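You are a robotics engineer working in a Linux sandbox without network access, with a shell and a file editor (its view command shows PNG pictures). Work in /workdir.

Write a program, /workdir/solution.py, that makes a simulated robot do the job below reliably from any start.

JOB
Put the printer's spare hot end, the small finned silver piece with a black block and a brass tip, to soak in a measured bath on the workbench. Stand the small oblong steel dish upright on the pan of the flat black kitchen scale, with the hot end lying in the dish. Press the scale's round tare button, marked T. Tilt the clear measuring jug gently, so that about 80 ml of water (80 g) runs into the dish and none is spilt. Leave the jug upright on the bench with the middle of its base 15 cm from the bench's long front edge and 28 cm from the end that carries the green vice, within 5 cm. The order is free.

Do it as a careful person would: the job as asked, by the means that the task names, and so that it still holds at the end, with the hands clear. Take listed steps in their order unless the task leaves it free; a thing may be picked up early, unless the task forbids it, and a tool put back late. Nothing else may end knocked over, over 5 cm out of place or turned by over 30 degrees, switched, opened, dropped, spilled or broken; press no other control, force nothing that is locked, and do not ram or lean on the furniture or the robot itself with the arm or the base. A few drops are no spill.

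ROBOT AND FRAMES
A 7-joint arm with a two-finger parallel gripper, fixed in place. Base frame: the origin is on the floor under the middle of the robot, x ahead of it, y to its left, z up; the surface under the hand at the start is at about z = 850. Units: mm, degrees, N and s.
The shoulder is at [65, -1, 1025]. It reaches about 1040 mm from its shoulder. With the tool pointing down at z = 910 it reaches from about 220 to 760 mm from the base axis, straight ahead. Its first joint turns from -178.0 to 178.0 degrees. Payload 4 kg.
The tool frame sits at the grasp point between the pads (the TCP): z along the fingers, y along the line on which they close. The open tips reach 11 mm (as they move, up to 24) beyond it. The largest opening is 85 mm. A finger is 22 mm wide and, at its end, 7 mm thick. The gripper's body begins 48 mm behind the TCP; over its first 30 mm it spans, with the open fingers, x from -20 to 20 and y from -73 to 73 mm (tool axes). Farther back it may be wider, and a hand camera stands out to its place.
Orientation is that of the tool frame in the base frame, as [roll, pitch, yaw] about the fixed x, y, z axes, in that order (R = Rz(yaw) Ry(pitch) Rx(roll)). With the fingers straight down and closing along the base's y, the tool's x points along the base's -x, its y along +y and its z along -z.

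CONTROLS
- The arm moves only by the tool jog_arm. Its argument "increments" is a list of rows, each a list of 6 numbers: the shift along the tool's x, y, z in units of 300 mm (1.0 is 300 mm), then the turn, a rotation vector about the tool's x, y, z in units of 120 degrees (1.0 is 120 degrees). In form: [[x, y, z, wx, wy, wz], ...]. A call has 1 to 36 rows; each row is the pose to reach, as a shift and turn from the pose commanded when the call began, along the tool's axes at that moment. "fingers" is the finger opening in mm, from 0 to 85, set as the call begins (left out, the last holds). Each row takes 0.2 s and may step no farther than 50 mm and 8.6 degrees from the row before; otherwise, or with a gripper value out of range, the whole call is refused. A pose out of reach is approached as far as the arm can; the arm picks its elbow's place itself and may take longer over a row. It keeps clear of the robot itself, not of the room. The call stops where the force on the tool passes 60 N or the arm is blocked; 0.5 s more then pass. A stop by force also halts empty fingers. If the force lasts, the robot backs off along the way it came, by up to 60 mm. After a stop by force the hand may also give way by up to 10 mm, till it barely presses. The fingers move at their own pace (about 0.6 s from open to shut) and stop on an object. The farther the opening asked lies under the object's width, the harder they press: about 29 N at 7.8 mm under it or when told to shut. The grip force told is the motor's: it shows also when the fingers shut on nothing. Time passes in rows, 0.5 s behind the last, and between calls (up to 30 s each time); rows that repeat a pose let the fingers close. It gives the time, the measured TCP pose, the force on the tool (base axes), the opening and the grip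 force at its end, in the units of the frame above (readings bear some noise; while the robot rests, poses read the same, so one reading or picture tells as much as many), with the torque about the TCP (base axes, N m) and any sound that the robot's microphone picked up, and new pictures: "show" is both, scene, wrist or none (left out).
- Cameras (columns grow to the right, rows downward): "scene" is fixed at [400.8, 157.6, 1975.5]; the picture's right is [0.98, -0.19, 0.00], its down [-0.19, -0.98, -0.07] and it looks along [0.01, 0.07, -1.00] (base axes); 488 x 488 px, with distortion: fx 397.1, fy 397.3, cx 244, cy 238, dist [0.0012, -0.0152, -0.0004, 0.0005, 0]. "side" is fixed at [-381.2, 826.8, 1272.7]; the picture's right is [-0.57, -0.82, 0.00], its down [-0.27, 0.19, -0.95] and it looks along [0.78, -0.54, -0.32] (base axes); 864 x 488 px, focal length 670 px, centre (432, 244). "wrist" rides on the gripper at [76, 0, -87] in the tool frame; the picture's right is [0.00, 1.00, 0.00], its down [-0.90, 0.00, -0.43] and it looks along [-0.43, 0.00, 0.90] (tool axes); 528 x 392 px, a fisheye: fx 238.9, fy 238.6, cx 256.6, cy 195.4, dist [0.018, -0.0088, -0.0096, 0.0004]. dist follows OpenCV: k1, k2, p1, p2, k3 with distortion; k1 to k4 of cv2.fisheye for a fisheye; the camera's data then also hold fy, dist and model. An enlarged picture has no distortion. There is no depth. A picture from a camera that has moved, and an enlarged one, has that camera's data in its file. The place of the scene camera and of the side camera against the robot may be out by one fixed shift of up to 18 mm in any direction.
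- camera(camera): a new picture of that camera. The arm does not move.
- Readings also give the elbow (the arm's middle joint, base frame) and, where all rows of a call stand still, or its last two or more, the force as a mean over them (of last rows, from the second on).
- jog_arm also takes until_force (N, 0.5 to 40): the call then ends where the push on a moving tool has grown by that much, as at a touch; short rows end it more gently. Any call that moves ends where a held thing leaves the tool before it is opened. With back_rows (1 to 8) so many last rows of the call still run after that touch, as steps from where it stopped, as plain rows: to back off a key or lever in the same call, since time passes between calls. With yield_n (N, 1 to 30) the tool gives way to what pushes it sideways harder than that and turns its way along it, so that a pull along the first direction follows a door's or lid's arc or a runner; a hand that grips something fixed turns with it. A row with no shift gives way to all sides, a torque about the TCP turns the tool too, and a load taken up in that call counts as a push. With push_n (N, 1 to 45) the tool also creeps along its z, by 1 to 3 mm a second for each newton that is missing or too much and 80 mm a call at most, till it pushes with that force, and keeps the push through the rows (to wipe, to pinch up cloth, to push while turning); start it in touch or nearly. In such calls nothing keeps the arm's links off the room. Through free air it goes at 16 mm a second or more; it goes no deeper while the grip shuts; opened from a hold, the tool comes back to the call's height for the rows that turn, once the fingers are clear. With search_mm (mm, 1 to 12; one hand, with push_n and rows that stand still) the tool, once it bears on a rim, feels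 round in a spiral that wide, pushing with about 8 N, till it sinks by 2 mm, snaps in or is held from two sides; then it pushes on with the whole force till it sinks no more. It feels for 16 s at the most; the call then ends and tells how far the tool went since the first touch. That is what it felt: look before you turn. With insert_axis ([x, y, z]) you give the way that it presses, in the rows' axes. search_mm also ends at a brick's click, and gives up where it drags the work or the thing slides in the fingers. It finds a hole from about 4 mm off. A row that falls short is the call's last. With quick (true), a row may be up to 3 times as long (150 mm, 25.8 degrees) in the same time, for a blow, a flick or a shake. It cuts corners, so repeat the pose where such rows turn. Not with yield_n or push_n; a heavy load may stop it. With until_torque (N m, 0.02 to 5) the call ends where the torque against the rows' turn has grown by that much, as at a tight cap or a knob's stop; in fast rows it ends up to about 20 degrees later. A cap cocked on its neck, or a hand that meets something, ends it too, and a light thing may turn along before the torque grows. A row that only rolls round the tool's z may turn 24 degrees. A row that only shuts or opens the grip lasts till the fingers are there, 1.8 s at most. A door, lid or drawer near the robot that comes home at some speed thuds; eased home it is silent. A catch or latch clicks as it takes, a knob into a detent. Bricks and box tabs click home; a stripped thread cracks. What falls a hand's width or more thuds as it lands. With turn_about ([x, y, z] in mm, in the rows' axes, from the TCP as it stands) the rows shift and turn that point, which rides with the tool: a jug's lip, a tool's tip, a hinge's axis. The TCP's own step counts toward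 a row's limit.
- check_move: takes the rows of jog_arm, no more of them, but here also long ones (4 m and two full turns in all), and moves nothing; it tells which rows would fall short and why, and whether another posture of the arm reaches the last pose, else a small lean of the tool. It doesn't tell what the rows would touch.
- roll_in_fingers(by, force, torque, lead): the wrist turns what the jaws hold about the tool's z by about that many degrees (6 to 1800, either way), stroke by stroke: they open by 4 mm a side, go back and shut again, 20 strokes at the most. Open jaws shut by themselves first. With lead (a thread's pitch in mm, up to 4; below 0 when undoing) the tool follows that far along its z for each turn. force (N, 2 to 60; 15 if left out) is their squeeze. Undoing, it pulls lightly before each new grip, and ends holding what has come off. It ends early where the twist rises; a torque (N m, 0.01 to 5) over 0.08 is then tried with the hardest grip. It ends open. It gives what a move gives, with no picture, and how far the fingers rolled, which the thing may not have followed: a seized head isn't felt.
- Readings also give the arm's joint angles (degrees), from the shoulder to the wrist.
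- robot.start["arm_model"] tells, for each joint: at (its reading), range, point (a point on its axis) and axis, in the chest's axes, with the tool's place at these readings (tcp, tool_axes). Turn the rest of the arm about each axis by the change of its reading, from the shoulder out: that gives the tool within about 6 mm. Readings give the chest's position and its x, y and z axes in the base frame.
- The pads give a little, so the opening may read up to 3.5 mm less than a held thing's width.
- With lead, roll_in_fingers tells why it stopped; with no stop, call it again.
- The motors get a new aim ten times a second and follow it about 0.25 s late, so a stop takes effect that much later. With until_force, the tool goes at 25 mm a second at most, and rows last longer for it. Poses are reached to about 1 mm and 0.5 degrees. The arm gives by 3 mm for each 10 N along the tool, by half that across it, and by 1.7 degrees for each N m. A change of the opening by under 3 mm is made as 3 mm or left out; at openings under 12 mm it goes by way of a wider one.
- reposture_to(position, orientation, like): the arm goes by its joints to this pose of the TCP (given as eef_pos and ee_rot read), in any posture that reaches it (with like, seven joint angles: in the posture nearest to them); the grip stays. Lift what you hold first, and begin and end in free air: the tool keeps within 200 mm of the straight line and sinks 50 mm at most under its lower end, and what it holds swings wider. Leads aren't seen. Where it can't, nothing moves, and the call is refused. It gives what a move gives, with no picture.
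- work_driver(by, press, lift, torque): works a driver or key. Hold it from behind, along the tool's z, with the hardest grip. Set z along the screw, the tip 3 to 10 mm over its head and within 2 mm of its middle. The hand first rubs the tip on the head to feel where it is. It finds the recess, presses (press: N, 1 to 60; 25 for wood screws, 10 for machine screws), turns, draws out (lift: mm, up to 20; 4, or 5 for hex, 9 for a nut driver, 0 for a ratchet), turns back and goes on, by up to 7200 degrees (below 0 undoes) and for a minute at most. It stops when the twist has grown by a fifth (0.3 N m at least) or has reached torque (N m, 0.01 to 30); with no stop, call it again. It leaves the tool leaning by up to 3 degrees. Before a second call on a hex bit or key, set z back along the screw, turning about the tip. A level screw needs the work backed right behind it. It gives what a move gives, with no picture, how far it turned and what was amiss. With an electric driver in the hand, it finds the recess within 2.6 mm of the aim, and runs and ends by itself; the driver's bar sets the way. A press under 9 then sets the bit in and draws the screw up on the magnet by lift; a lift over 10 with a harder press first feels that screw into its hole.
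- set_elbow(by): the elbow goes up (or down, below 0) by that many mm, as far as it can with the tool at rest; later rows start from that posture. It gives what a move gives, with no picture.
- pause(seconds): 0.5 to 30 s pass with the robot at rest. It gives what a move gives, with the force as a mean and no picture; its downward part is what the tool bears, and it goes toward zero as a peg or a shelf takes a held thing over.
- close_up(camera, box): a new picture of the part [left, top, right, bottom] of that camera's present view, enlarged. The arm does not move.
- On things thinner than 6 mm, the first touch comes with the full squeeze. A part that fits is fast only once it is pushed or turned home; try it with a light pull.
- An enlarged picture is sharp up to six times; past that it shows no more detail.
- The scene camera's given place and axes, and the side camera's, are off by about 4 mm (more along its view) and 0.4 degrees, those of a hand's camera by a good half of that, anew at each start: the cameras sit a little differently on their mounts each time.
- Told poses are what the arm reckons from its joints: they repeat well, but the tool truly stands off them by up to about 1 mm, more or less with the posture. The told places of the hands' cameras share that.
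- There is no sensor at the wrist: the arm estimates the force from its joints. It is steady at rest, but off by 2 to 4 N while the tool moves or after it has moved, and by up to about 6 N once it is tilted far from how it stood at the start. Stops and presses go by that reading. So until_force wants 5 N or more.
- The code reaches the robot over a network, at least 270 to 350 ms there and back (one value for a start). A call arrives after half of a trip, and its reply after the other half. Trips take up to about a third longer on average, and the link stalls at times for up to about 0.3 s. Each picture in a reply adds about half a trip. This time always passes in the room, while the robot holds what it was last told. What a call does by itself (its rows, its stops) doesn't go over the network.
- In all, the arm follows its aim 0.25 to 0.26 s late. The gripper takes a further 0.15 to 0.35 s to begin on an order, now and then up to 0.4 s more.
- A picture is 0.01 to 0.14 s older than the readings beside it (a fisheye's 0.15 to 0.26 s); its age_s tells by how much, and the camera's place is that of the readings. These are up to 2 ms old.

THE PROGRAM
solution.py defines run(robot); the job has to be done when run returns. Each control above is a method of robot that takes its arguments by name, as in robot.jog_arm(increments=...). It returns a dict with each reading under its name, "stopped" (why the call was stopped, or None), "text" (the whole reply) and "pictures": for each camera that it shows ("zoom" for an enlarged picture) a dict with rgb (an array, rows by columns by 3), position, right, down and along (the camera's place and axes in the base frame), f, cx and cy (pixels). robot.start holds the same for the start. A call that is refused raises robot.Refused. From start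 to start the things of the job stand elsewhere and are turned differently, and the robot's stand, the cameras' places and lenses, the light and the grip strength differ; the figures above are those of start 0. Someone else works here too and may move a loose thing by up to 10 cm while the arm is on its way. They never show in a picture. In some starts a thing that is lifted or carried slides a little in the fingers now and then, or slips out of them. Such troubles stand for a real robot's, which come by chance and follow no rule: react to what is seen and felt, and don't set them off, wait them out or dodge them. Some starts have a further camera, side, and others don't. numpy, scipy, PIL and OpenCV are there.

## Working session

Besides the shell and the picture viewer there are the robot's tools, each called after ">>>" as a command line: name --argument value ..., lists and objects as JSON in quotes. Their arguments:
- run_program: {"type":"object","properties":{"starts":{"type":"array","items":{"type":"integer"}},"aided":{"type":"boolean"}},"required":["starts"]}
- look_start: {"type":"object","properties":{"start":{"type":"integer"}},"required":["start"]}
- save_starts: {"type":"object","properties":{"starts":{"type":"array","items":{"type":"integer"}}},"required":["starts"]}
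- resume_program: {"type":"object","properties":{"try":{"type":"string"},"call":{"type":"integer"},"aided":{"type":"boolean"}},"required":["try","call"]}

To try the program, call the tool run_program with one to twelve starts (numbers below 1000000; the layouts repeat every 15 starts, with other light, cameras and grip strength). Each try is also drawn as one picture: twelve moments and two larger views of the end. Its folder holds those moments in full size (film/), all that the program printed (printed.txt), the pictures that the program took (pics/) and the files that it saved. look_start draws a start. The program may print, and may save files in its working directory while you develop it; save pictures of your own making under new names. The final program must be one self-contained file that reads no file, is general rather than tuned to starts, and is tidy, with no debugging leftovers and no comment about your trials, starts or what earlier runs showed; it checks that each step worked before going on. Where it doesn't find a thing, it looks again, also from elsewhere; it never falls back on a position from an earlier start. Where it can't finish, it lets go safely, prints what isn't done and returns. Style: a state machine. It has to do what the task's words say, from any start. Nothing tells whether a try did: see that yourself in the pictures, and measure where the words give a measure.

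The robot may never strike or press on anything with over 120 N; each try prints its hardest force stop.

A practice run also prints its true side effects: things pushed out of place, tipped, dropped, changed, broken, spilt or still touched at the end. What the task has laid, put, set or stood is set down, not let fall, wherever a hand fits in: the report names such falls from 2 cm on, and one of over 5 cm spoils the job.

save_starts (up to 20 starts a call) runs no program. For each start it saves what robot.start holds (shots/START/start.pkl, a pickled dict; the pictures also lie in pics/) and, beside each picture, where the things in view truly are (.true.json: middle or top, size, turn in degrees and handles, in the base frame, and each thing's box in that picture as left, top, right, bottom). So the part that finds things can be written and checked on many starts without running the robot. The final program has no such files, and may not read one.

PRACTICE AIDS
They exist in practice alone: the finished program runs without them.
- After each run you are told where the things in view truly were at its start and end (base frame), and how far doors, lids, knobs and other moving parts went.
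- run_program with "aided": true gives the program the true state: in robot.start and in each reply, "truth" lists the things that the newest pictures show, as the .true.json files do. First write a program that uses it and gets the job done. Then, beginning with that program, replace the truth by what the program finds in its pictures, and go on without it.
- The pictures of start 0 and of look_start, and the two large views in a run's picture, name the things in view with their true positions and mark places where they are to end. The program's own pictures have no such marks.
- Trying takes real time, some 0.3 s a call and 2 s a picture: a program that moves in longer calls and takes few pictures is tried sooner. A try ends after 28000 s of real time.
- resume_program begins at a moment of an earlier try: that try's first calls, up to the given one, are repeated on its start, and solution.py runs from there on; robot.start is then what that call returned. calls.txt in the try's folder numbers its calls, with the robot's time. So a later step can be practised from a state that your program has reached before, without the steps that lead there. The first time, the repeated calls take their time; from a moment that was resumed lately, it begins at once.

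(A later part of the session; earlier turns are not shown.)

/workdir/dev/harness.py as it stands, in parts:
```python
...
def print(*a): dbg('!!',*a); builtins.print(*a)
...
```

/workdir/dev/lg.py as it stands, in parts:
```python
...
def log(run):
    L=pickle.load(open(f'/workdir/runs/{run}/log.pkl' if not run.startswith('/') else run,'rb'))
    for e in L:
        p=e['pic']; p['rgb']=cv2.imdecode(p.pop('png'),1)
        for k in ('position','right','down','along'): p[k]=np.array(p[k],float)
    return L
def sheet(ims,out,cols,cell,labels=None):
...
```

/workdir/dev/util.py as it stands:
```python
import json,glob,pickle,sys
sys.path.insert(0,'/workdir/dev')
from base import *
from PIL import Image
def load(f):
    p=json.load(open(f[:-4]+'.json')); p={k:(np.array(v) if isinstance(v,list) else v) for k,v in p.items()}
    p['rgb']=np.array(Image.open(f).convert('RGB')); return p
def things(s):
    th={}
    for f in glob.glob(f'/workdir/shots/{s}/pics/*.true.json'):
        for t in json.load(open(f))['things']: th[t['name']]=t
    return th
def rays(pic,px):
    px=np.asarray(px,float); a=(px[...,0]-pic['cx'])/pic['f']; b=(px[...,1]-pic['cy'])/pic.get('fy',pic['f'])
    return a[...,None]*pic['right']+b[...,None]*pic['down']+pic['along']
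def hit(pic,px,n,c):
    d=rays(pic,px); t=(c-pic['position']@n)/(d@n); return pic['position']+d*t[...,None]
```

>>> run_program --starts '[54,55,63,25,58,67,68,69,70,71,72,73]' --aided true

```text
start 54: the program ran to its end; ended at 402 s after 219 calls; force stops 0; side effects: none; picture: runs/043_start54/film.png
truly, at the start (base frame, mm): spare hot end middle [597.0, 197.0, 861.0], turned -105.0 degrees; steel dish middle [468.0, 134.0, 864.0], turned 122.0 degrees; kitchen scale tare button middle [242.0, 494.0, 869.0], slid to -0.0 (shut 0.0, open 2.0); measuring jug middle [721.0, 156.0, 922.0], turned -45.0 degrees; workbench top [438.0, 311.0, 850.0], turned -135.0 degrees; kitchen scale pan top [276.0, 606.0, 868.0], turned -45.0 degrees; green circuit board middle [382.0, 431.0, 858.0], turned -135.0 degrees; blue circuit board middle [435.0, 378.0, 858.0], turned -125.0 degrees; nail brush middle [488.0, 262.0, 867.0], turned -53.0 degrees; half printed block middle [421.0, 520.0, 858.0], turned -108.0 degrees; green battery cell middle [549.0, 327.0, 859.0], turned -130.0 degrees; kitchen scale middle [264.0, 593.0, 859.0], turned -45.0 degrees; solder wire dispenser middle [529.0, 383.0, 858.0], turned -132.0 degrees; cordless soldering iron middle [580.0, 524.0, 1029.0], turned -135.0 degrees; solder paste tin middle [475.0, 515.0, 858.0], turned -45.0 degrees; purple battery cell middle [584.0, 291.0, 859.0], turned -142.0 degrees
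truly, at the end (base frame, mm): spare hot end middle [281.0, 618.0, 883.0], turned -45.0 degrees; steel dish middle [287.0, 613.0, 882.0], turned -45.0 degrees; kitchen scale tare button middle [242.0, 494.0, 869.0], slid to -0.0 (shut 0.0, open 2.0); measuring jug middle [657.0, -116.0, 922.0], turned -47.0 degrees; workbench top [438.0, 311.0, 850.0], turned -135.0 degrees; kitchen scale pan top [276.0, 606.0, 868.0], turned -45.0 degrees; printed gear middle [707.0, 35.0, 854.0], turned -135.0 degrees; small bolt middle [620.0, 116.0, 854.0], turned 65.0 degrees; sponge middle [816.0, -63.0, 866.0]; felt applicator middle [799.0, 21.0, 872.0], turned -125.0 degrees; nail brush middle [488.0, 262.0, 867.0], turned -53.0 degrees
truly, parts that move: kitchen scale tare button slides from 0 (shut) to 2 (open) mm: -0 at the start, -0 to 1.5 on the way, -0 at the end; dryer dial turns from 0 (shut) to 270 (open) degrees: 0 at the start, 0 to 0 on the way, 0 at the end; hot plate dial turns from 0 (shut) to 220 (open) degrees: 0 at the start, 0 to 0 on the way, 0 at the end; soldering dial turns from 0 (shut) to 220 (open) degrees: 0 at the start, 0 to 0 on the way, 0 at the end; bath dial turns from 0 (shut) to 120 (open) degrees: 0 at the start, 0 to 0 on the way, 0 at the end; sprung charger contact slides from 0 (shut) to 5 (open) mm: -0 at the start, -0 to -0 on the way, -0 at the end; dryer lid turns from 0 (shut) to 100 (open) degrees: -0 at the start, -0 to -0 on the way, -0 at the end; vice jaw slides from 0 (shut) to 80 (open) mm: -0 at the start, -0 to -0 on the way, -0 at the end
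The job is done.

start 55: the program ran to its end; ended at 471 s after 257 calls; force stops 0; side effects: none; picture: runs/043_start55/film.png
truly, at the start (base frame, mm): spare hot end middle [527.0, 267.0, 861.0], turned -105.0 degrees; steel dish middle [389.0, 216.0, 864.0], turned -23.0 degrees; kitchen scale tare button middle [171.0, 564.0, 869.0], slid to -0.0 (shut 0.0, open 2.0); measuring jug middle [650.0, 226.0, 922.0], turned -45.0 degrees; workbench top [368.0, 382.0, 850.0], turned -135.0 degrees; kitchen scale pan top [206.0, 677.0, 868.0], turned -45.0 degrees; small bolt middle [550.0, 187.0, 854.0], turned 65.0 degrees; printed gear middle [636.0, 106.0, 854.0], turned -135.0 degrees; felt applicator middle [728.0, 92.0, 872.0], turned -125.0 degrees; nail brush middle [417.0, 332.0, 867.0], turned -53.0 degrees; sponge middle [745.0, 7.0, 866.0]; purple battery cell middle [514.0, 362.0, 859.0], turned -142.0 degrees; green battery cell middle [479.0, 397.0, 859.0], turned -130.0 degrees; bath dial middle [752.0, 272.0, 887.0], turned to 0.0 degrees (shut 0.0, open 120.0); bed glue tin middle [788.0, 173.0, 860.0], turned -135.0 degrees; red wire end middle [346.0, 383.0, 851.0], turned -75.0 degrees
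truly, at the end (base frame, mm): spare hot end middle [203.0, 688.0, 883.0], turned -45.0 degrees; steel dish middle [208.0, 683.0, 882.0], turned -44.0 degrees; kitchen scale tare button middle [171.0, 564.0, 869.0], slid to -0.0 (shut 0.0, open 2.0); measuring jug middle [577.0, -32.0, 922.0], turned -42.0 degrees; workbench top [368.0, 382.0, 850.0], turned -135.0 degrees; kitchen scale pan top [206.0, 677.0, 868.0], turned -45.0 degrees; printed gear middle [636.0, 106.0, 854.0], turned -135.0 degrees; small bolt middle [550.0, 187.0, 854.0], turned 65.0 degrees; sponge middle [745.0, 7.0, 866.0]; felt applicator middle [728.0, 92.0, 872.0], turned -125.0 degrees; bed glue tin middle [788.0, 173.0, 860.0], turned -135.0 degrees
truly, parts that move: kitchen scale tare button slides from 0 (shut) to 2 (open) mm: -0 at the start, -0 to 1.5 on the way, -0 at the end; bath dial turns from 0 (shut) to 120 (open) degrees: 0 at the start, 0 to 0 on the way, 0 at the end; dryer dial turns from 0 (shut) to 270 (open) degrees: 0 at the start, 0 to 0 on the way, 0 at the end; hot plate dial turns from 0 (shut) to 220 (open) degrees: 0 at the start, 0 to 0 on the way, 0 at the end; soldering dial turns from 0 (shut) to 220 (open) degrees: 0 at the start, 0 to 0 on the way, 0 at the end; sprung charger contact slides from 0 (shut) to 5 (open) mm: -0 at the start, -0 to -0 on the way, -0 at the end; dryer lid turns from 0 (shut) to 100 (open) degrees: -0 at the start, -0 to -0 on the way, -0 at the end; vice jaw slides from 0 (shut) to 80 (open) mm: -0 at the start, -0 to -0 on the way, -0 at the end
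set dish: the hand did not get where it was sent (stopped in row 4: the held thing left the tool; the commanded pose is now the measured one)
The job is done.

start 63: the program ran to its end; ended at 443 s after 236 calls; force stops 0; side effects: none; picture: runs/043_start63/film.png
truly, at the start (base frame, mm): spare hot end middle [597.0, 267.0, 861.0], turned -105.0 degrees; steel dish middle [482.0, 190.0, 864.0], turned 9.0 degrees; kitchen scale tare button middle [242.0, 564.0, 869.0], slid to -0.0 (shut 0.0, open 2.0); measuring jug middle [721.0, 226.0, 922.0], turned -45.0 degrees; workbench top [438.0, 382.0, 850.0], turned -135.0 degrees; kitchen scale pan top [276.0, 677.0, 868.0], turned -45.0 degrees; green circuit board middle [382.0, 502.0, 858.0], turned -135.0 degrees; blue circuit board middle [435.0, 449.0, 858.0], turned -125.0 degrees; nail brush middle [488.0, 332.0, 867.0], turned -53.0 degrees
truly, at the end (base frame, mm): spare hot end middle [270.0, 686.0, 883.0], turned -45.0 degrees; steel dish middle [277.0, 681.0, 882.0], turned -45.0 degrees; kitchen scale tare button middle [242.0, 564.0, 869.0], slid to -0.0 (shut 0.0, open 2.0); measuring jug middle [651.0, -21.0, 922.0], turned -36.0 degrees; workbench top [438.0, 382.0, 850.0], turned -135.0 degrees; kitchen scale pan top [276.0, 677.0, 868.0], turned -45.0 degrees; printed gear middle [707.0, 106.0, 854.0], turned -135.0 degrees; small bolt middle [620.0, 187.0, 854.0], turned 65.0 degrees; felt applicator middle [799.0, 92.0, 872.0], turned -125.0 degrees; sponge middle [816.0, 7.0, 866.0]; nail brush middle [488.0, 332.0, 867.0], turned -53.0 degrees
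truly, parts that move: kitchen scale tare button slides from 0 (shut) to 2 (open) mm: -0 at the start, -0 to 1.5 on the way, -0 at the end; dryer dial turns from 0 (shut) to 270 (open) degrees: 0 at the start, 0 to 0 on the way, 0 at the end; bath dial turns from 0 (shut) to 120 (open) degrees: 0 at the start, 0 to 0 on the way, 0 at the end; hot plate dial turns from 0 (shut) to 220 (open) degrees: 0 at the start, 0 to 0 on the way, 0 at the end; soldering dial turns from 0 (shut) to 220 (open) degrees: 0 at the start, 0 to 0 on the way, 0 at the end; dryer lid turns from 0 (shut) to 100 (open) degrees: -0 at the start, -0 to -0 on the way, -0 at the end; vice jaw slides from 0 (shut) to 80 (open) mm: -0 at the start, -0 to -0 on the way, -0 at the end
The job is done.

start 25: the program ran to its end; ended at 478 s after 254 calls; force stops 0; side effects: none; picture: runs/043_start25/film.png
truly, at the start (base frame, mm): spare hot end middle [527.0, 267.0, 861.0], turned -105.0 degrees; steel dish middle [389.0, 216.0, 864.0], turned -23.0 degrees; kitchen scale tare button middle [171.0, 564.0, 869.0], slid to -0.0 (shut 0.0, open 2.0); measuring jug middle [650.0, 226.0, 922.0], turned -45.0 degrees; workbench top [368.0, 382.0, 850.0], turned -135.0 degrees; kitchen scale pan top [206.0, 677.0, 868.0], turned -45.0 degrees; nail brush middle [417.0, 332.0, 867.0], turned -53.0 degrees; blue circuit board middle [364.0, 449.0, 858.0], turned -125.0 degrees; green circuit board middle [311.0, 502.0, 858.0], turned -135.0 degrees; cordless soldering iron middle [509.0, 594.0, 1029.0], turned -135.0 degrees; green battery cell middle [479.0, 397.0, 859.0], turned -130.0 degrees
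truly, at the end (base frame, mm): spare hot end middle [205.0, 681.0, 883.0], turned -45.0 degrees; steel dish middle [211.0, 678.0, 882.0], turned -45.0 degrees; kitchen scale tare button middle [171.0, 564.0, 869.0], slid to -0.0 (shut 0.0, open 2.0); measuring jug middle [577.0, -30.0, 922.0], turned -43.0 degrees; workbench top [368.0, 382.0, 850.0], turned -135.0 degrees; kitchen scale pan top [206.0, 677.0, 868.0], turned -45.0 degrees; printed gear middle [636.0, 106.0, 854.0], turned -135.0 degrees; small bolt middle [550.0, 187.0, 854.0], turned 65.0 degrees; sponge middle [745.0, 7.0, 866.0]; felt applicator middle [728.0, 92.0, 872.0], turned -125.0 degrees; bed glue tin middle [788.0, 173.0, 860.0], turned -135.0 degrees
truly, parts that move: kitchen scale tare button slides from 0 (shut) to 2 (open) mm: -0 at the start, -0 to 1.5 on the way, -0 at the end; dryer dial turns from 0 (shut) to 270 (open) degrees: 0 at the start, 0 to 0 on the way, 0 at the end; hot plate dial turns from 0 (shut) to 220 (open) degrees: 0 at the start, 0 to 0 on the way, 0 at the end; bath dial turns from 0 (shut) to 120 (open) degrees: 0 at the start, 0 to 0 on the way, 0 at the end; soldering dial turns from 0 (shut) to 220 (open) degrees: 0 at the start, 0 to 0 on the way, 0 at the end; sprung charger contact slides from 0 (shut) to 5 (open) mm: -0 at the start, -0 to -0 on the way, -0 at the end; vice jaw slides from 0 (shut) to 80 (open) mm: -0 at the start, -0 to -0 on the way, -0 at the end
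fetch dish: the fingers met something on their way down to the dish
The job is done.

start 58: the program ran to its end; ended at 398 s after 202 calls; force stops 0; side effects: none; picture: runs/043_start58/film.png
truly, at the start (base frame, mm): spare hot end middle [562.0, 232.0, 861.0], turned -105.0 degrees; steel dish middle [466.0, 121.0, 864.0], turned 171.0 degrees; kitchen scale tare button middle [206.0, 529.0, 869.0], slid to -0.0 (shut 0.0, open 2.0); measuring jug middle [686.0, 191.0, 922.0], turned -45.0 degrees; workbench top [403.0, 347.0, 850.0], turned -135.0 degrees; kitchen scale pan top [241.0, 641.0, 868.0], turned -45.0 degrees; small bolt middle [261.0, 455.0, 854.0], turned -115.0 degrees; small bolt middle [273.0, 492.0, 854.0], turned -5.0 degrees; green circuit board middle [346.0, 467.0, 858.0], turned -135.0 degrees; red wire end middle [381.0, 347.0, 851.0], turned -75.0 degrees; blue wire end middle [315.0, 535.0, 851.0], turned -120.0 degrees; blue circuit board middle [399.0, 414.0, 858.0], turned -125.0 degrees; kitchen scale middle [228.0, 629.0, 859.0], turned -45.0 degrees; nail brush middle [452.0, 297.0, 867.0], turned -53.0 degrees; half printed block middle [385.0, 555.0, 858.0], turned -108.0 degrees
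truly, at the end (base frame, mm): spare hot end middle [251.0, 657.0, 883.0], turned -45.0 degrees; steel dish middle [255.0, 651.0, 882.0], turned -46.0 degrees; kitchen scale tare button middle [206.0, 529.0, 869.0], slid to -0.0 (shut 0.0, open 2.0); measuring jug middle [622.0, -73.0, 922.0], turned -48.0 degrees; workbench top [403.0, 347.0, 850.0], turned -135.0 degrees; kitchen scale pan top [241.0, 641.0, 868.0], turned -45.0 degrees; printed gear middle [672.0, 71.0, 854.0], turned -135.0 degrees; small bolt middle [585.0, 151.0, 854.0], turned 65.0 degrees; sponge middle [781.0, -28.0, 866.0]; felt applicator middle [764.0, 57.0, 872.0], turned -125.0 degrees; bed glue tin middle [824.0, 138.0, 860.0], turned -135.0 degrees
truly, parts that move: kitchen scale tare button slides from 0 (shut) to 2 (open) mm: -0 at the start, -0 to 1.5 on the way, -0 at the end; dryer dial turns from 0 (shut) to 270 (open) degrees: 0 at the start, 0 to 0 on the way, 0 at the end; hot plate dial turns from 0 (shut) to 220 (open) degrees: 0 at the start, 0 to 0 on the way, 0 at the end; soldering dial turns from 0 (shut) to 220 (open) degrees: 0 at the start, 0 to 0 on the way, 0 at the end; bath dial turns from 0 (shut) to 120 (open) degrees: 0 at the start, 0 to 0 on the way, 0 at the end; sprung charger contact slides from 0 (shut) to 5 (open) mm: -0 at the start, -0 to -0 on the way, -0 at the end; vice jaw slides from 0 (shut) to 80 (open) mm: -0 at the start, -0 to -0 on the way, -0 at the end
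The job is done.

start 67: the program ran to its end; ended at 440 s after 242 calls; force stops 0; side effects: none; picture: runs/043_start67/film.png
truly, at the start (base frame, mm): spare hot end middle [527.0, 267.0, 861.0], turned -105.0 degrees; steel dish middle [433.0, 166.0, 864.0], turned 114.0 degrees; kitchen scale tare button middle [171.0, 564.0, 869.0], slid to -0.0 (shut 0.0, open 2.0); measuring jug middle [650.0, 226.0, 922.0], turned -45.0 degrees; workbench top [368.0, 382.0, 850.0], turned -135.0 degrees; kitchen scale pan top [206.0, 677.0, 868.0], turned -45.0 degrees; nail brush middle [417.0, 332.0, 867.0], turned -53.0 degrees; blue circuit board middle [364.0, 449.0, 858.0], turned -125.0 degrees; green battery cell middle [479.0, 397.0, 859.0], turned -130.0 degrees; purple battery cell middle [514.0, 362.0, 859.0], turned -142.0 degrees; small bolt middle [550.0, 187.0, 854.0], turned 65.0 degrees; green circuit board middle [311.0, 502.0, 858.0], turned -135.0 degrees; small bolt middle [226.0, 490.0, 854.0], turned -115.0 degrees; solder wire dispenser middle [458.0, 454.0, 858.0], turned -132.0 degrees; small bolt middle [237.0, 527.0, 854.0], turned -5.0 degrees; soldering dial middle [485.0, 533.0, 886.0], turned to 0.0 degrees (shut 0.0, open 220.0)
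truly, at the end (base frame, mm): spare hot end middle [208.0, 686.0, 883.0], turned -45.0 degrees; steel dish middle [213.0, 682.0, 882.0], turned 135.0 degrees; kitchen scale tare button middle [171.0, 564.0, 869.0], slid to -0.0 (shut 0.0, open 2.0); measuring jug middle [581.0, -34.0, 922.0], turned -40.0 degrees; workbench top [368.0, 382.0, 850.0], turned -135.0 degrees; kitchen scale pan top [206.0, 677.0, 868.0], turned -45.0 degrees; printed gear middle [636.0, 106.0, 854.0], turned -135.0 degrees; sponge middle [745.0, 7.0, 866.0]; small bolt middle [550.0, 187.0, 854.0], turned 65.0 degrees; felt applicator middle [728.0, 92.0, 872.0], turned -125.0 degrees; bed glue tin middle [788.0, 173.0, 860.0], turned -135.0 degrees
truly, parts that move: kitchen scale tare button slides from 0 (shut) to 2 (open) mm: -0 at the start, -0 to 1.5 on the way, -0 at the end; soldering dial turns from 0 (shut) to 220 (open) degrees: 0 at the start, 0 to 0 on the way, 0 at the end; dryer dial turns from 0 (shut) to 270 (open) degrees: 0 at the start, 0 to 0 on the way, 0 at the end; hot plate dial turns from 0 (shut) to 220 (open) degrees: 0 at the start, 0 to 0 on the way, 0 at the end; bath dial turns from 0 (shut) to 120 (open) degrees: 0 at the start, 0 to 0 on the way, 0 at the end; dryer lid turns from 0 (shut) to 100 (open) degrees: -0 at the start, -0 to -0 on the way, -0 at the end; sprung charger contact slides from 0 (shut) to 5 (open) mm: -0 at the start, -0 to -0 on the way, -0 at the end; vice jaw slides from 0 (shut) to 80 (open) mm: -0 at the start, -0 to -0 on the way, -0 at the end
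The job is done.

start 68: the program ran to its end; ended at 436 s after 245 calls; force stops 0; side effects: none; picture: runs/043_start68/film.png
truly, at the start (base frame, mm): spare hot end middle [599.0, 203.0, 861.0], turned 35.0 degrees; steel dish middle [513.0, 106.0, 864.0], turned -128.0 degrees; kitchen scale tare button middle [242.0, 494.0, 869.0], slid to -0.0 (shut 0.0, open 2.0); measuring jug middle [721.0, 156.0, 922.0], turned -45.0 degrees; workbench top [438.0, 311.0, 850.0], turned -135.0 degrees; kitchen scale pan top [276.0, 606.0, 868.0], turned -45.0 degrees; small bolt middle [620.0, 116.0, 854.0], turned 65.0 degrees
truly, at the end (base frame, mm): spare hot end middle [274.0, 619.0, 883.0], turned 135.0 degrees; steel dish middle [278.0, 615.0, 882.0], turned -45.0 degrees; kitchen scale tare button middle [242.0, 494.0, 869.0], slid to -0.0 (shut 0.0, open 2.0); measuring jug middle [651.0, -103.0, 922.0], turned -46.0 degrees; workbench top [438.0, 311.0, 850.0], turned -135.0 degrees; kitchen scale pan top [276.0, 606.0, 868.0], turned -45.0 degrees; printed gear middle [707.0, 35.0, 854.0], turned -135.0 degrees; small bolt middle [620.0, 116.0, 854.0], turned 65.0 degrees; felt applicator middle [799.0, 21.0, 872.0], turned -125.0 degrees; sponge middle [816.0, -63.0, 866.0]; nail brush middle [488.0, 262.0, 867.0], turned -53.0 degrees
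truly, parts that move: kitchen scale tare button slides from 0 (shut) to 2 (open) mm: -0 at the start, -0 to 1.6 on the way, -0 at the end; bath dial turns from 0 (shut) to 120 (open) degrees: 0 at the start, 0 to 0 on the way, 0 at the end; soldering dial turns from 0 (shut) to 220 (open) degrees: 0 at the start, 0 to 0 on the way, 0 at the end; hot plate dial turns from 0 (shut) to 220 (open) degrees: 0 at the start, 0 to 0 on the way, 0 at the end; dryer dial turns from 0 (shut) to 270 (open) degrees: 0 at the start, 0 to 0 on the way, 0 at the end; dryer lid turns from 0 (shut) to 100 (open) degrees: -0 at the start, -0 to -0 on the way, -0 at the end; vice jaw slides from 0 (shut) to 80 (open) mm: -0 at the start, -0 to -0 on the way, -0 at the end
The job is done.

start 69: the program ran to its end; ended at 452 s after 253 calls; force stops 0; side effects: none; picture: runs/043_start69/film.png
truly, at the start (base frame, mm): spare hot end middle [597.0, 197.0, 861.0], turned -105.0 degrees; steel dish middle [468.0, 134.0, 864.0], turned 122.0 degrees; kitchen scale tare button middle [242.0, 494.0, 869.0], slid to -0.0 (shut 0.0, open 2.0); measuring jug middle [721.0, 156.0, 922.0], turned -45.0 degrees; workbench top [438.0, 311.0, 850.0], turned -135.0 degrees; kitchen scale pan top [276.0, 606.0, 868.0], turned -45.0 degrees; nail brush middle [488.0, 262.0, 867.0], turned -53.0 degrees; red wire end middle [417.0, 312.0, 851.0], turned -75.0 degrees; purple battery cell middle [584.0, 291.0, 859.0], turned -142.0 degrees; green battery cell middle [549.0, 327.0, 859.0], turned -130.0 degrees; blue circuit board middle [435.0, 378.0, 858.0], turned -125.0 degrees; black wire end middle [353.0, 375.0, 851.0], turned -35.0 degrees; green circuit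 board middle [382.0, 431.0, 858.0], turned -135.0 degrees; solder wire dispenser middle [529.0, 383.0, 858.0], turned -132.0 degrees; small bolt middle [297.0, 419.0, 854.0], turned -115.0 degrees; printed gear middle [707.0, 35.0, 854.0], turned -135.0 degrees
truly, at the end (base frame, mm): spare hot end middle [274.0, 617.0, 883.0], turned -46.0 degrees; steel dish middle [280.0, 612.0, 882.0], turned -45.0 degrees; kitchen scale tare button middle [242.0, 494.0, 869.0], slid to -0.0 (shut 0.0, open 2.0); measuring jug middle [648.0, -106.0, 922.0], turned -47.0 degrees; workbench top [438.0, 311.0, 850.0], turned -135.0 degrees; kitchen scale pan top [276.0, 606.0, 868.0], turned -45.0 degrees; printed gear middle [707.0, 35.0, 854.0], turned -135.0 degrees; small bolt middle [620.0, 116.0, 854.0], turned 65.0 degrees; felt applicator middle [799.0, 21.0, 872.0], turned -125.0 degrees; sponge middle [816.0, -63.0, 866.0]; nail brush middle [488.0, 262.0, 867.0], turned -53.0 degrees
truly, parts that move: kitchen scale tare button slides from 0 (shut) to 2 (open) mm: -0 at the start, -0 to 1.5 on the way, -0 at the end; bath dial turns from 0 (shut) to 120 (open) degrees: 0 at the start, 0 to 0 on the way, 0 at the end; soldering dial turns from 0 (shut) to 220 (open) degrees: 0 at the start, 0 to 0 on the way, 0 at the end; hot plate dial turns from 0 (shut) to 220 (open) degrees: 0 at the start, 0 to 0 on the way, 0 at the end; dryer dial turns from 0 (shut) to 270 (open) degrees: 0 at the start, 0 to 0 on the way, 0 at the end; sprung charger contact slides from 0 (shut) to 5 (open) mm: -0 at the start, -0 to -0 on the way, -0 at the end; dryer lid turns from 0 (shut) to 100 (open) degrees: -0 at the start, -0 to -0 on the way, -0 at the end; vice jaw slides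 from 0 (shut) to 80 (open) mm: -0 at the start, -0 to -0 on the way, -0 at the end
The job is done.

start 70: the program ran to its end; ended at 446 s after 221 calls; force stops 0; side effects: none; picture: runs/043_start70/film.png
truly, at the start (base frame, mm): spare hot end middle [527.0, 267.0, 861.0], turned -105.0 degrees; steel dish middle [389.0, 216.0, 864.0], turned -23.0 degrees; kitchen scale tare button middle [171.0, 564.0, 869.0], slid to -0.0 (shut 0.0, open 2.0); measuring jug middle [650.0, 226.0, 922.0], turned -45.0 degrees; workbench top [368.0, 382.0, 850.0], turned -135.0 degrees; kitchen scale pan top [206.0, 677.0, 868.0], turned -45.0 degrees; nail brush middle [417.0, 332.0, 867.0], turned -53.0 degrees; purple battery cell middle [514.0, 362.0, 859.0], turned -142.0 degrees; green battery cell middle [479.0, 397.0, 859.0], turned -130.0 degrees; small bolt middle [550.0, 187.0, 854.0], turned 65.0 degrees; blue circuit board middle [364.0, 449.0, 858.0], turned -125.0 degrees; cordless soldering iron middle [509.0, 594.0, 1029.0], turned -135.0 degrees; solder wire dispenser middle [458.0, 454.0, 858.0], turned -132.0 degrees; green circuit board middle [311.0, 502.0, 858.0], turned -135.0 degrees; soldering dial middle [485.0, 533.0, 886.0], turned to 0.0 degrees (shut 0.0, open 220.0); printed gear middle [636.0, 106.0, 854.0], turned -135.0 degrees
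truly, at the end (base frame, mm): spare hot end middle [207.0, 687.0, 883.0], turned -45.0 degrees; steel dish middle [211.0, 684.0, 882.0], turned 135.0 degrees; kitchen scale tare button middle [171.0, 564.0, 869.0], slid to -0.0 (shut 0.0, open 2.0); measuring jug middle [583.0, -33.0, 922.0], turned -43.0 degrees; workbench top [368.0, 382.0, 850.0], turned -135.0 degrees; kitchen scale pan top [206.0, 677.0, 868.0], turned -45.0 degrees; printed gear middle [636.0, 106.0, 854.0], turned -135.0 degrees; sponge middle [745.0, 7.0, 866.0]; small bolt middle [550.0, 187.0, 854.0], turned 65.0 degrees; felt applicator middle [728.0, 92.0, 872.0], turned -125.0 degrees; bed glue tin middle [788.0, 173.0, 860.0], turned -135.0 degrees
truly, parts that move: kitchen scale tare button slides from 0 (shut) to 2 (open) mm: -0 at the start, -0 to 1.5 on the way, -0 at the end; soldering dial turns from 0 (shut) to 220 (open) degrees: 0 at the start, 0 to 0 on the way, 0 at the end; bath dial turns from 0 (shut) to 120 (open) degrees: 0 at the start, 0 to 0 on the way, 0 at the end; dryer dial turns from 0 (shut) to 270 (open) degrees: 0 at the start, 0 to 0 on the way, 0 at the end; hot plate dial turns from 0 (shut) to 220 (open) degrees: 0 at the start, 0 to 0 on the way, 0 at the end; sprung charger contact slides from 0 (shut) to 5 (open) mm: -0 at the start, -0 to -0 on the way, -0 at the end; dryer lid turns from 0 (shut) to 100 (open) degrees: -0 at the start, -0 to -0 on the way, -0 at the end; vice jaw slides from 0 (shut) to 80 (open) mm: -0 at the start, -0 to -0 on the way, -0 at the end
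set dish: the hand did not get where it was sent (stopped in row 30: the held thing left the tool; the commanded pose is now the measured one)
The job is done.

start 71: the program ran to its end; ended at 499 s after 282 calls; force stops 0; side effects: none; picture: runs/043_start71/film.png
truly, at the start (base frame, mm): spare hot end middle [550.0, 244.0, 861.0], turned 141.0 degrees; steel dish middle [622.0, 304.0, 864.0], turned -139.0 degrees; kitchen scale tare button middle [206.0, 529.0, 869.0], slid to -0.0 (shut 0.0, open 2.0); measuring jug middle [686.0, 191.0, 922.0], turned -45.0 degrees; workbench top [403.0, 347.0, 850.0], turned -135.0 degrees; kitchen scale pan top [241.0, 641.0, 868.0], turned -45.0 degrees; nail brush middle [452.0, 297.0, 867.0], turned -53.0 degrees; small bolt middle [585.0, 151.0, 854.0], turned 65.0 degrees; red wire end middle [381.0, 347.0, 851.0], turned -75.0 degrees; purple battery cell middle [549.0, 327.0, 859.0], turned -142.0 degrees; green battery cell middle [514.0, 362.0, 859.0], turned -130.0 degrees; blue circuit board middle [399.0, 414.0, 858.0], turned -125.0 degrees; printed gear middle [672.0, 71.0, 854.0], turned -135.0 degrees; black wire end middle [317.0, 411.0, 851.0], turned -35.0 degrees; solder wire dispenser middle [494.0, 419.0, 858.0], turned -132.0 degrees; green circuit board middle [346.0, 467.0, 858.0], turned -135.0 degrees
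truly, at the end (base frame, mm): spare hot end middle [244.0, 652.0, 883.0], turned 135.0 degrees; steel dish middle [246.0, 649.0, 882.0], turned -45.0 degrees; kitchen scale tare button middle [206.0, 529.0, 869.0], slid to -0.0 (shut 0.0, open 2.0); measuring jug middle [615.0, -63.0, 922.0], turned -46.0 degrees; workbench top [403.0, 347.0, 850.0], turned -135.0 degrees; kitchen scale pan top [241.0, 641.0, 868.0], turned -45.0 degrees; printed gear middle [672.0, 71.0, 854.0], turned -135.0 degrees; small bolt middle [585.0, 151.0, 854.0], turned 65.0 degrees; sponge middle [781.0, -28.0, 866.0]; felt applicator middle [764.0, 57.0, 872.0], turned -125.0 degrees; bed glue tin middle [824.0, 138.0, 860.0], turned -135.0 degrees
truly, parts that move: kitchen scale tare button slides from 0 (shut) to 2 (open) mm: -0 at the start, -0 to 1.5 on the way, -0 at the end; soldering dial turns from 0 (shut) to 220 (open) degrees: 0 at the start, 0 to 0 on the way, 0 at the end; dryer dial turns from 0 (shut) to 270 (open) degrees: 0 at the start, 0 to 0 on the way, 0 at the end; bath dial turns from 0 (shut) to 120 (open) degrees: 0 at the start, 0 to 0 on the way, 0 at the end; hot plate dial turns from 0 (shut) to 220 (open) degrees: 0 at the start, 0 to 0 on the way, 0 at the end; sprung charger contact slides from 0 (shut) to 5 (open) mm: -0 at the start, -0 to -0 on the way, -0 at the end; vice jaw slides from 0 (shut) to 80 (open) mm: -0 at the start, -0 to -0 on the way, -0 at the end
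bring jug: the jug has slid too far in the fingers
The job is done.

start 72: the program ran to its end; ended at 616 s after 322 calls; force stops 0; side effects: none; picture: runs/043_start72/film.png
truly, at the start (base frame, mm): spare hot end middle [525.0, 282.0, 861.0], turned -100.0 degrees; steel dish middle [373.0, 263.0, 864.0], turned -50.0 degrees; kitchen scale tare button middle [171.0, 564.0, 869.0], slid to -0.0 (shut 0.0, open 2.0); measuring jug middle [651.0, 226.0, 922.0], turned -45.0 degrees; workbench top [368.0, 382.0, 850.0], turned -135.0 degrees; kitchen scale pan top [206.0, 677.0, 868.0], turned -45.0 degrees; printed gear middle [636.0, 106.0, 854.0], turned -135.0 degrees; nail brush middle [417.0, 332.0, 867.0], turned -53.0 degrees
truly, at the end (base frame, mm): spare hot end middle [208.0, 688.0, 883.0], turned -46.0 degrees; steel dish middle [214.0, 685.0, 882.0], turned -45.0 degrees; kitchen scale tare button middle [171.0, 564.0, 869.0], slid to -0.0 (shut 0.0, open 2.0); measuring jug middle [583.0, -40.0, 922.0], turned -44.0 degrees; workbench top [368.0, 382.0, 850.0], turned -135.0 degrees; kitchen scale pan top [206.0, 677.0, 868.0], turned -45.0 degrees; printed gear middle [636.0, 106.0, 854.0], turned -135.0 degrees; sponge middle [745.0, 7.0, 866.0]; felt applicator middle [728.0, 92.0, 872.0], turned -125.0 degrees; bed glue tin middle [788.0, 173.0, 860.0], turned -135.0 degrees
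truly, parts that move: kitchen scale tare button slides from 0 (shut) to 2 (open) mm: -0 at the start, -0 to 1.5 on the way, -0 at the end; bath dial turns from 0 (shut) to 120 (open) degrees: 0 at the start, 0 to 0 on the way, 0 at the end; dryer dial turns from 0 (shut) to 270 (open) degrees: 0 at the start, 0 to 0 on the way, 0 at the end; hot plate dial turns from 0 (shut) to 220 (open) degrees: 0 at the start, 0 to 0 on the way, 0 at the end; soldering dial turns from 0 (shut) to 220 (open) degrees: 0 at the start, 0 to 0 on the way, 0 at the end; sprung charger contact slides from 0 (shut) to 5 (open) mm: -0 at the start, -0 to -0 on the way, -0 at the end; vice jaw slides from 0 (shut) to 80 (open) mm: -0 at the start, -0 to -0 on the way, -0 at the end
fetch hot end: the hot end does not sit between the fingers as it should
lay hot end: the hand did not get where it was sent (stopped in row 5: the held thing left the tool; the commanded pose is now the measured one)
fetch hot end: the hot end is not where I last saw it
bring jug: the jug has slid too far in the fingers
The job is done.

start 73: the program ran to its end; ended at 2676 s after 1445 calls; force stops 0; side effects: none; picture: runs/043_start73/film.png
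truly, at the start (base frame, mm): spare hot end middle [562.0, 232.0, 861.0], turned -105.0 degrees; steel dish middle [466.0, 121.0, 864.0], turned 171.0 degrees; kitchen scale tare button middle [206.0, 529.0, 869.0], slid to -0.0 (shut 0.0, open 2.0); measuring jug middle [686.0, 191.0, 922.0], turned -45.0 degrees; workbench top [403.0, 347.0, 850.0], turned -135.0 degrees; kitchen scale pan top [241.0, 641.0, 868.0], turned -45.0 degrees; nail brush middle [452.0, 297.0, 867.0], turned -53.0 degrees; printed gear middle [672.0, 71.0, 854.0], turned -135.0 degrees; purple battery cell middle [549.0, 327.0, 859.0], turned -142.0 degrees; red wire end middle [381.0, 347.0, 851.0], turned -75.0 degrees; green battery cell middle [514.0, 362.0, 859.0], turned -130.0 degrees; felt applicator middle [764.0, 57.0, 872.0], turned -125.0 degrees; blue circuit board middle [399.0, 414.0, 858.0], turned -125.0 degrees; sponge middle [781.0, -28.0, 866.0]; solder wire dispenser middle [494.0, 419.0, 858.0], turned -132.0 degrees; bath dial middle [788.0, 236.0, 887.0], turned to 0.0 degrees (shut 0.0, open 120.0)
truly, at the end (base frame, mm): spare hot end middle [274.0, 348.0, 881.0], turned -105.0 degrees; steel dish middle [248.0, 649.0, 882.0], turned -45.0 degrees; kitchen scale tare button middle [206.0, 529.0, 869.0], slid to -0.0 (shut 0.0, open 2.0); measuring jug middle [692.0, 189.0, 922.0], turned -46.0 degrees; workbench top [403.0, 347.0, 850.0], turned -135.0 degrees; kitchen scale pan top [241.0, 641.0, 868.0], turned -45.0 degrees; bath dial middle [788.0, 236.0, 887.0], turned to 0.0 degrees (shut 0.0, open 120.0); printed gear middle [672.0, 71.0, 854.0], turned -135.0 degrees; felt applicator middle [764.0, 57.0, 872.0], turned -125.0 degrees; purple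 battery cell middle [549.0, 327.0, 859.0], turned -142.0 degrees; bed glue tin middle [824.0, 138.0, 860.0], turned -135.0 degrees; ultrasonic bath middle [825.0, 330.0, 912.0], turned -135.0 degrees; nail brush middle [452.0, 297.0, 867.0], turned -53.0 degrees; green battery cell middle [514.0, 362.0, 859.0], turned -130.0 degrees; sponge middle [781.0, -28.0, 866.0]; spray bottle trigger middle [1006.0, 210.0, 1075.0], turned to -0.0 degrees (shut 0.0, open 20.0)
truly, parts that move: kitchen scale tare button slides from 0 (shut) to 2 (open) mm: -0 at the start, -0 to -0 on the way, -0 at the end; bath dial turns from 0 (shut) to 120 (open) degrees: 0 at the start, 0 to 0 on the way, 0 at the end; soldering dial turns from 0 (shut) to 220 (open) degrees: 0 at the start, 0 to 0 on the way, 0 at the end; dryer dial turns from 0 (shut) to 270 (open) degrees: 0 at the start, 0 to 0 on the way, 0 at the end; hot plate dial turns from 0 (shut) to 220 (open) degrees: 0 at the start, 0 to 0 on the way, 0 at the end; sprung charger contact slides from 0 (shut) to 5 (open) mm: -0 at the start, -0 to -0 on the way, -0 at the end; spray bottle trigger turns from 0 (shut) to 20 (open) degrees: -0 at the start, -0 to -0 on the way, -0 at the end
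lay hot end: the hand did not get where it was sent (stopped in row 12: the held thing left the tool; the commanded pose is now the measured one)
inspect: I do not find the hot end
inspect: I do not find the hot end
inspect: I do not find the hot end
inspect: I do not find the hot end
inspect: I do not find the hot end
inspect: I do not find the hot end
inspect: I do not find the hot end
inspect: I do not find the hot end
inspect: I do not find the hot end
inspect: I do not find the hot end
inspect: I do not find the hot end
inspect: I do not find the hot end
inspect: I do not find the hot end
inspect: I do not find the hot end
Not done: the hot end is not lying in the dish; the scale is not tared; the dish does not hold about 80 g of water; the jug is not standing at its place.
```

```bash
cd /workdir/dev; grep -v 'guesses' ../runs/043_start73/out.txt | sed -n 15,75p | cut -c1-150; python3 - <<'E'
from lg import *
L=log('043_start73')
for i in range(18,34): print(L[i]['tag'],L[i]['truth'].get('spare hot end'),L[i]['p'])
es=[L[i] for i in range(19,31)]
sheet([e['pic']['rgb'] for e in es],'m0.png',4,440,[e['tag'] for e in es])
E
```

```text
    #16 look_for locate scale 0.95 [230. 629. 850.] -45 off 0 err [1.4 1.4] 0
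    #17 look_for locate dish 0.99 [250.2 649.9 868. ] 135 off 1 err [0.9 2.2] -0
    #18 look_for locate hot end 0.94 [565.7 230.1 850. ] -104 off 0 err [0.9 4.1] 1
== fetch_hot_end t=119 cpu=25 [ 519.2  208.6 1142.5] gap 0.0 q [25. 11.  1. 79. -1. 69.  1.]
    choose_grip room 1[-11.   -4.5  33.2][-20.8  18.7 -96. ]
    #19 has_moved locate hot end 0.95 [560.8 230.8 850. ] -105 off 5 err [ 1.5 -0.8] 0
    pinch gap 22.0
    #20 fetch_hot_end locate hot end 0.82 [558.1 230.  850. ] -108 off 3 err [ 3.4 -1.1] -3
== lay_hot_end t=142 cpu=27 [559.3 242.1 928. ] gap 22.0 q [20. 29. -7. 93.  2. 42. 50.]
!! lay hot end: the hand did not get where it was sent (stopped in row 12: the held thing left the tool; the commanded pose is now the measured one)
== recover t=150 cpu=27 [207.7 378.4 926.8] gap 0.0 q [ 38.  20. -30. 112.   1.  44.  49.]
== inspect t=152 cpu=27 [ 207.6  378.1 1075.2] gap 0.0 q [ 34.  10. -32.  93.  -4.  71.  50.]
    #21 look_for locate scale 0.94 [230. 629. 850.] -45 off 0 err [1.4 1.4] 0
    #22 look_for locate dish 0.99 [250.2 649.9 868. ] -45 off 0 err [0.9 2.2] -0
    #23 look_for locate hot end 0.33 [258.  341.7 850. ] -151 off 53 err [ 10.2 -13.8] -46
    #25 look_for locate hot end 0.45 [279.  362.4 850. ] 77 off 17 err [-15.2   1.1] -178
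    #26 look_for locate hot end 0.44 [279.7 361.7 850. ] 73 off 2 err [-14.7   2. ] 178
    #27 look_for locate hot end 0.34 [258.  350.2 850. ] 159 off 49 err [  2. -16.] -96
    #29 look_for locate hot end 0.46 [281.8 360.2 850. ] 61 off 13 err [-13.8   4.4] 166
    #30 look_for locate hot end 0.46 [280.4 361.6 850. ] 65 off 1 err [-14.8   2.7] 170
    #31 look_for locate hot end 0.34 [258.  353.8 850. ] 161 off 48 err [ -1.5 -16.9] -94
    #33 look_for locate hot end 0.44 [281.1 358.9 850. ] 73 off 15 err [-12.4   4.1] 178
    #34 look_for locate hot end 0.46 [ 89.9 244.4 850. ] 103 off 5 err [ 147.7 -151. ] -152
    #45 look_for locate hot end 0.46 [280.2 361.8 850. ] 73 off 17 err [-14.9   2.4] 178
    #47 look_for locate hot end 0.46 [280.3 361.8 850. ] 73 off 15 err [-15.    2.5] 178
    #48 look_for locate hot end 0.46 [281.  361.1 850. ] 67 off 2 err [-14.5   3.4] 172
    #49 look_for locate hot end 0.43 [282.1 361.8 850. ] 53 off 19 err [-15.4   4.3] 158
    #51 look_for locate hot end 0.43 [280.7 361.1 850. ] 53 off 14 err [-14.4   3.1] 158
    #52 look_for locate hot end 0.43 [281.4 361.8 850. ] 53 off 18 err [-15.2   3.6] 158
    #53 look_for locate hot end 0.44 [779.1 331.5 850. ] -127 off 44 err [-114.8  492.2] -22
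    #55 look_for locate hot end 0.48 [809.1 234.2 850. ] 55 off 5 err [-28.6 546.3] 160
    #56 look_for locate hot end 0.47 [854.2 423.7 850. ] 135 off 2 err [-223.3  540.8] -120
    #57 look_for locate hot end 0.40 [745.6 245.3 850. ] 35 off 46 err [-22.9 482.1] 140
    #59 look_for locate hot end 0.50 [757.  301.7 850. ] 45 off 28 err [-80.3 478.5] 150
    #60 look_for locate hot end 0.49 [757.  301.7 850. ] 45 off 3 err [-80.3 478.5] 150
    #61 look_for locate hot end 0.44 [415.3 556.2 850. ] 173 off 46 err [-237.7   82.6] -82
    #63 look_for locate hot end 0.55 [312.5 656.1 868. ] 43 off 35 err [-307.6  -42.6] 148
    #64 look_for locate hot end 0.52 [403.5 644.6 850. ] -135 off 41 err [-320.    48.3] -30
    #75 look_for locate hot end 0.44 [766.8 326.1 850. ] -135 off 34 err [-106.4  481.7] -30
    #77 look_for locate hot end 0.42 [757.4 204.7 850. ] 45 off 58 err [ 13.3 504. ] 150
    #78 look_for locate hot end 0.45 [599.  189.3 850. ] -7 off 50 err [ 69.2 355. ] 98
    #79 look_for locate hot end 0.45 [757.9 335.6 850. ] -135 off 25 err [-113.3  470.6] -30
    #81 look_for locate hot end 0.44 [851.8 239.6 850. ] -135 off 41 err [-44.8 586.2] -30
    #82 look_for locate hot end 0.47 [664.3 272.6 850. ] 101 off 48 err [-28.2 396.5] -154
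    #83 look_for locate hot end 0.39 [639.6 218.8 850. ] 131 off 43 err [ 30.2 386.6] -124
    #85 look_for locate hot end 0.47 [637.  188.1 850. ] -139 off 31 err [ 60.5 392. ] -34
    #86 look_for locate hot end 0.48 [637.  188.1 850. ] -139 off 2 err [ 60.5 392. ] -34
    #87 look_for locate hot end 0.40 [739.4 247.  850. ] 33 off 50 err [-22.9 475.7] 138
    #89 look_for locate hot end 0.46 [764.1 294.9 850. ] 21 off 41 err [-75.6 487.1] 126
    #90 look_for locate hot end 0.46 [764.4 147.9 850. ] -45 off 4 err [ 66.4 525.5] 60
    #91 look_for locate hot end 0.45 [757.4 355.5 850. ] -131 off 33 err [-132.4  465. ] -26
    #93 look_for locate hot end 0.43 [753.4 210.5 850. ] 45 off 61 err [  8.7 498.7] 150
    #94 look_for locate hot end 0.43 [860.6 453.  850. ] -43 off 8 err [-253.2  539.4] 62
!! inspect: I do not find the hot end
== recover t=336 cpu=104 [ 637.4  249.4 1135.5] gap 0.0 q [ 27.  15.  10.  89. -18.  34.  16.]
== inspect t=336 cpu=104 [ 637.4  249.4 1135.5] gap 0.0 q [ 27.  15.  10.  89. -18.  34.  16.]
    #95 look_for locate scale 0.94 [230. 629. 850.] -45 off 0 err [1.4 1.4] 0
    #96 look_for locate dish 1.00 [250.2 649.9 868. ] -45 off 0 err [0.9 2.2] -0
    #97 look_for locate hot end 0.34 [258.  352.7 850. ] 157 off 48 err [ -0.4 -16.6] -98
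    #99 look_for locate hot end 0.45 [279.1 361.7 850. ] 73 off 16 err [-14.6   1.4] 178
    #100 look_for locate hot end 0.45 [279.1 361.7 850. ] 73 off 2 err [-14.6   1.4] 178
18 inspect/find/look_for {'name': 'spare hot end', 'centre': [562.0, 232.0, 861.0], 'size': [62.0, 22.0, 22.0], 'yaw': -105.0, 'tilt': 0, 'foot_top_z': [850.0, 872.0]} [ 519.2  208.6 1142.5]
19 fetch_hot_end/pick/has_moved {'name': 'spare hot end', 'centre': [562.0, 232.0, 861.0], 'size': [62.0, 22.0, 22.0], 'yaw': -105.0, 'tilt': 0, 'foot_top_z': [850.0, 872.0]} [563.9 241.8 938.1]
20 fetch_hot_end/pick {'name': 'spare hot end', 'centre': [560.0, 233.0, 863.0], 'size': [62.0, 22.0, 22.0], 'yaw': -105.0, 'tilt': 11, 'foot_top_z': [850.0, 876.0]} [559.1 242.4 882.7]
21 inspect/find/look_for {'name': 'spare hot end', 'centre': [274.0, 348.0, 881.0], 'size': [62.0, 22.0, 22.0], 'yaw': -105.0, 'tilt': 90, 'foot_top_z': [850.0, 912.0]} [ 203.3  526.5 1143.5]
22 inspect/find/look_for {'name': 'spare hot end', 'centre': [274.0, 348.0, 881.0], 'size': [62.0, 22.0, 22.0], 'yaw': -105.0, 'tilt': 90, 'foot_top_z': [850.0, 912.0]} [ 224.4  558.6 1139.9]
23 inspect/find/look_for {'name': 'spare hot end', 'centre': [274.0, 348.0, 881.0], 'size': [62.0, 22.0, 22.0], 'yaw': -105.0, 'tilt': 90, 'foot_top_z': [850.0, 912.0]} [ 220.1  387.5 1157.2]
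24 inspect/find/look_for {'name': 'spare hot end', 'centre': [274.0, 348.0, 881.0], 'size': [62.0, 22.0, 22.0], 'yaw': -105.0, 'tilt': 90, 'foot_top_z': [850.0, 912.0]} [ 220.1  387.5 1157.2]
25 inspect/find/look_for {'name': 'spare hot end', 'centre': [274.0, 348.0, 881.0], 'size': [62.0, 22.0, 22.0], 'yaw': -105.0, 'tilt': 90, 'foot_top_z': [850.0, 912.0]} [ 220.1  387.5 1157.2]
26 inspect/find/look_for {'name': 'spare hot end', 'centre': [274.0, 348.0, 881.0], 'size': [62.0, 22.0, 22.0], 'yaw': -105.0, 'tilt': 90, 'foot_top_z': [850.0, 912.0]} [ 220.1  387.5 1157.2]
27 inspect/find/look_for {'name': 'spare hot end', 'centre': [274.0, 348.0, 881.0], 'size': [62.0, 22.0, 22.0], 'yaw': -105.0, 'tilt': 90, 'foot_top_z': [850.0, 912.0]} [ 280.3  348.2 1156.9]
28 inspect/find/look_for {'name': 'spare hot end', 'centre': [274.0, 348.0, 881.0], 'size': [62.0, 22.0, 22.0], 'yaw': -105.0, 'tilt': 90, 'foot_top_z': [850.0, 912.0]} [ 280.3  348.2 1156.9]
29 inspect/find/look_for {'name': 'spare hot end', 'centre': [274.0, 348.0, 881.0], 'size': [62.0, 22.0, 22.0], 'yaw': -105.0, 'tilt': 90, 'foot_top_z': [850.0, 912.0]} [ 280.3  348.2 1156.9]
30 inspect/find/look_for {'name': 'spare hot end', 'centre': [274.0, 348.0, 881.0], 'size': [62.0, 22.0, 22.0], 'yaw': -105.0, 'tilt': 90, 'foot_top_z': [850.0, 912.0]} [ 280.3  348.2 1156.9]
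31 inspect/find/look_for {'name': 'spare hot end', 'centre': [274.0, 348.0, 881.0], 'size': [62.0, 22.0, 22.0], 'yaw': -105.0, 'tilt': 90, 'foot_top_z': [850.0, 912.0]} [ 180.2  399.7 1156.5]
32 inspect/find/look_for {'name': 'spare hot end', 'centre': [274.0, 348.0, 881.0], 'size': [62.0, 22.0, 22.0], 'yaw': -105.0, 'tilt': 90, 'foot_top_z': [850.0, 912.0]} [ 180.2  399.7 1156.5]
33 inspect/find/look_for {'name': 'spare hot end', 'centre': [274.0, 348.0, 881.0], 'size': [62.0, 22.0, 22.0], 'yaw': -105.0, 'tilt': 90, 'foot_top_z': [850.0, 912.0]} [ 180.2  399.7 1156.5]
```

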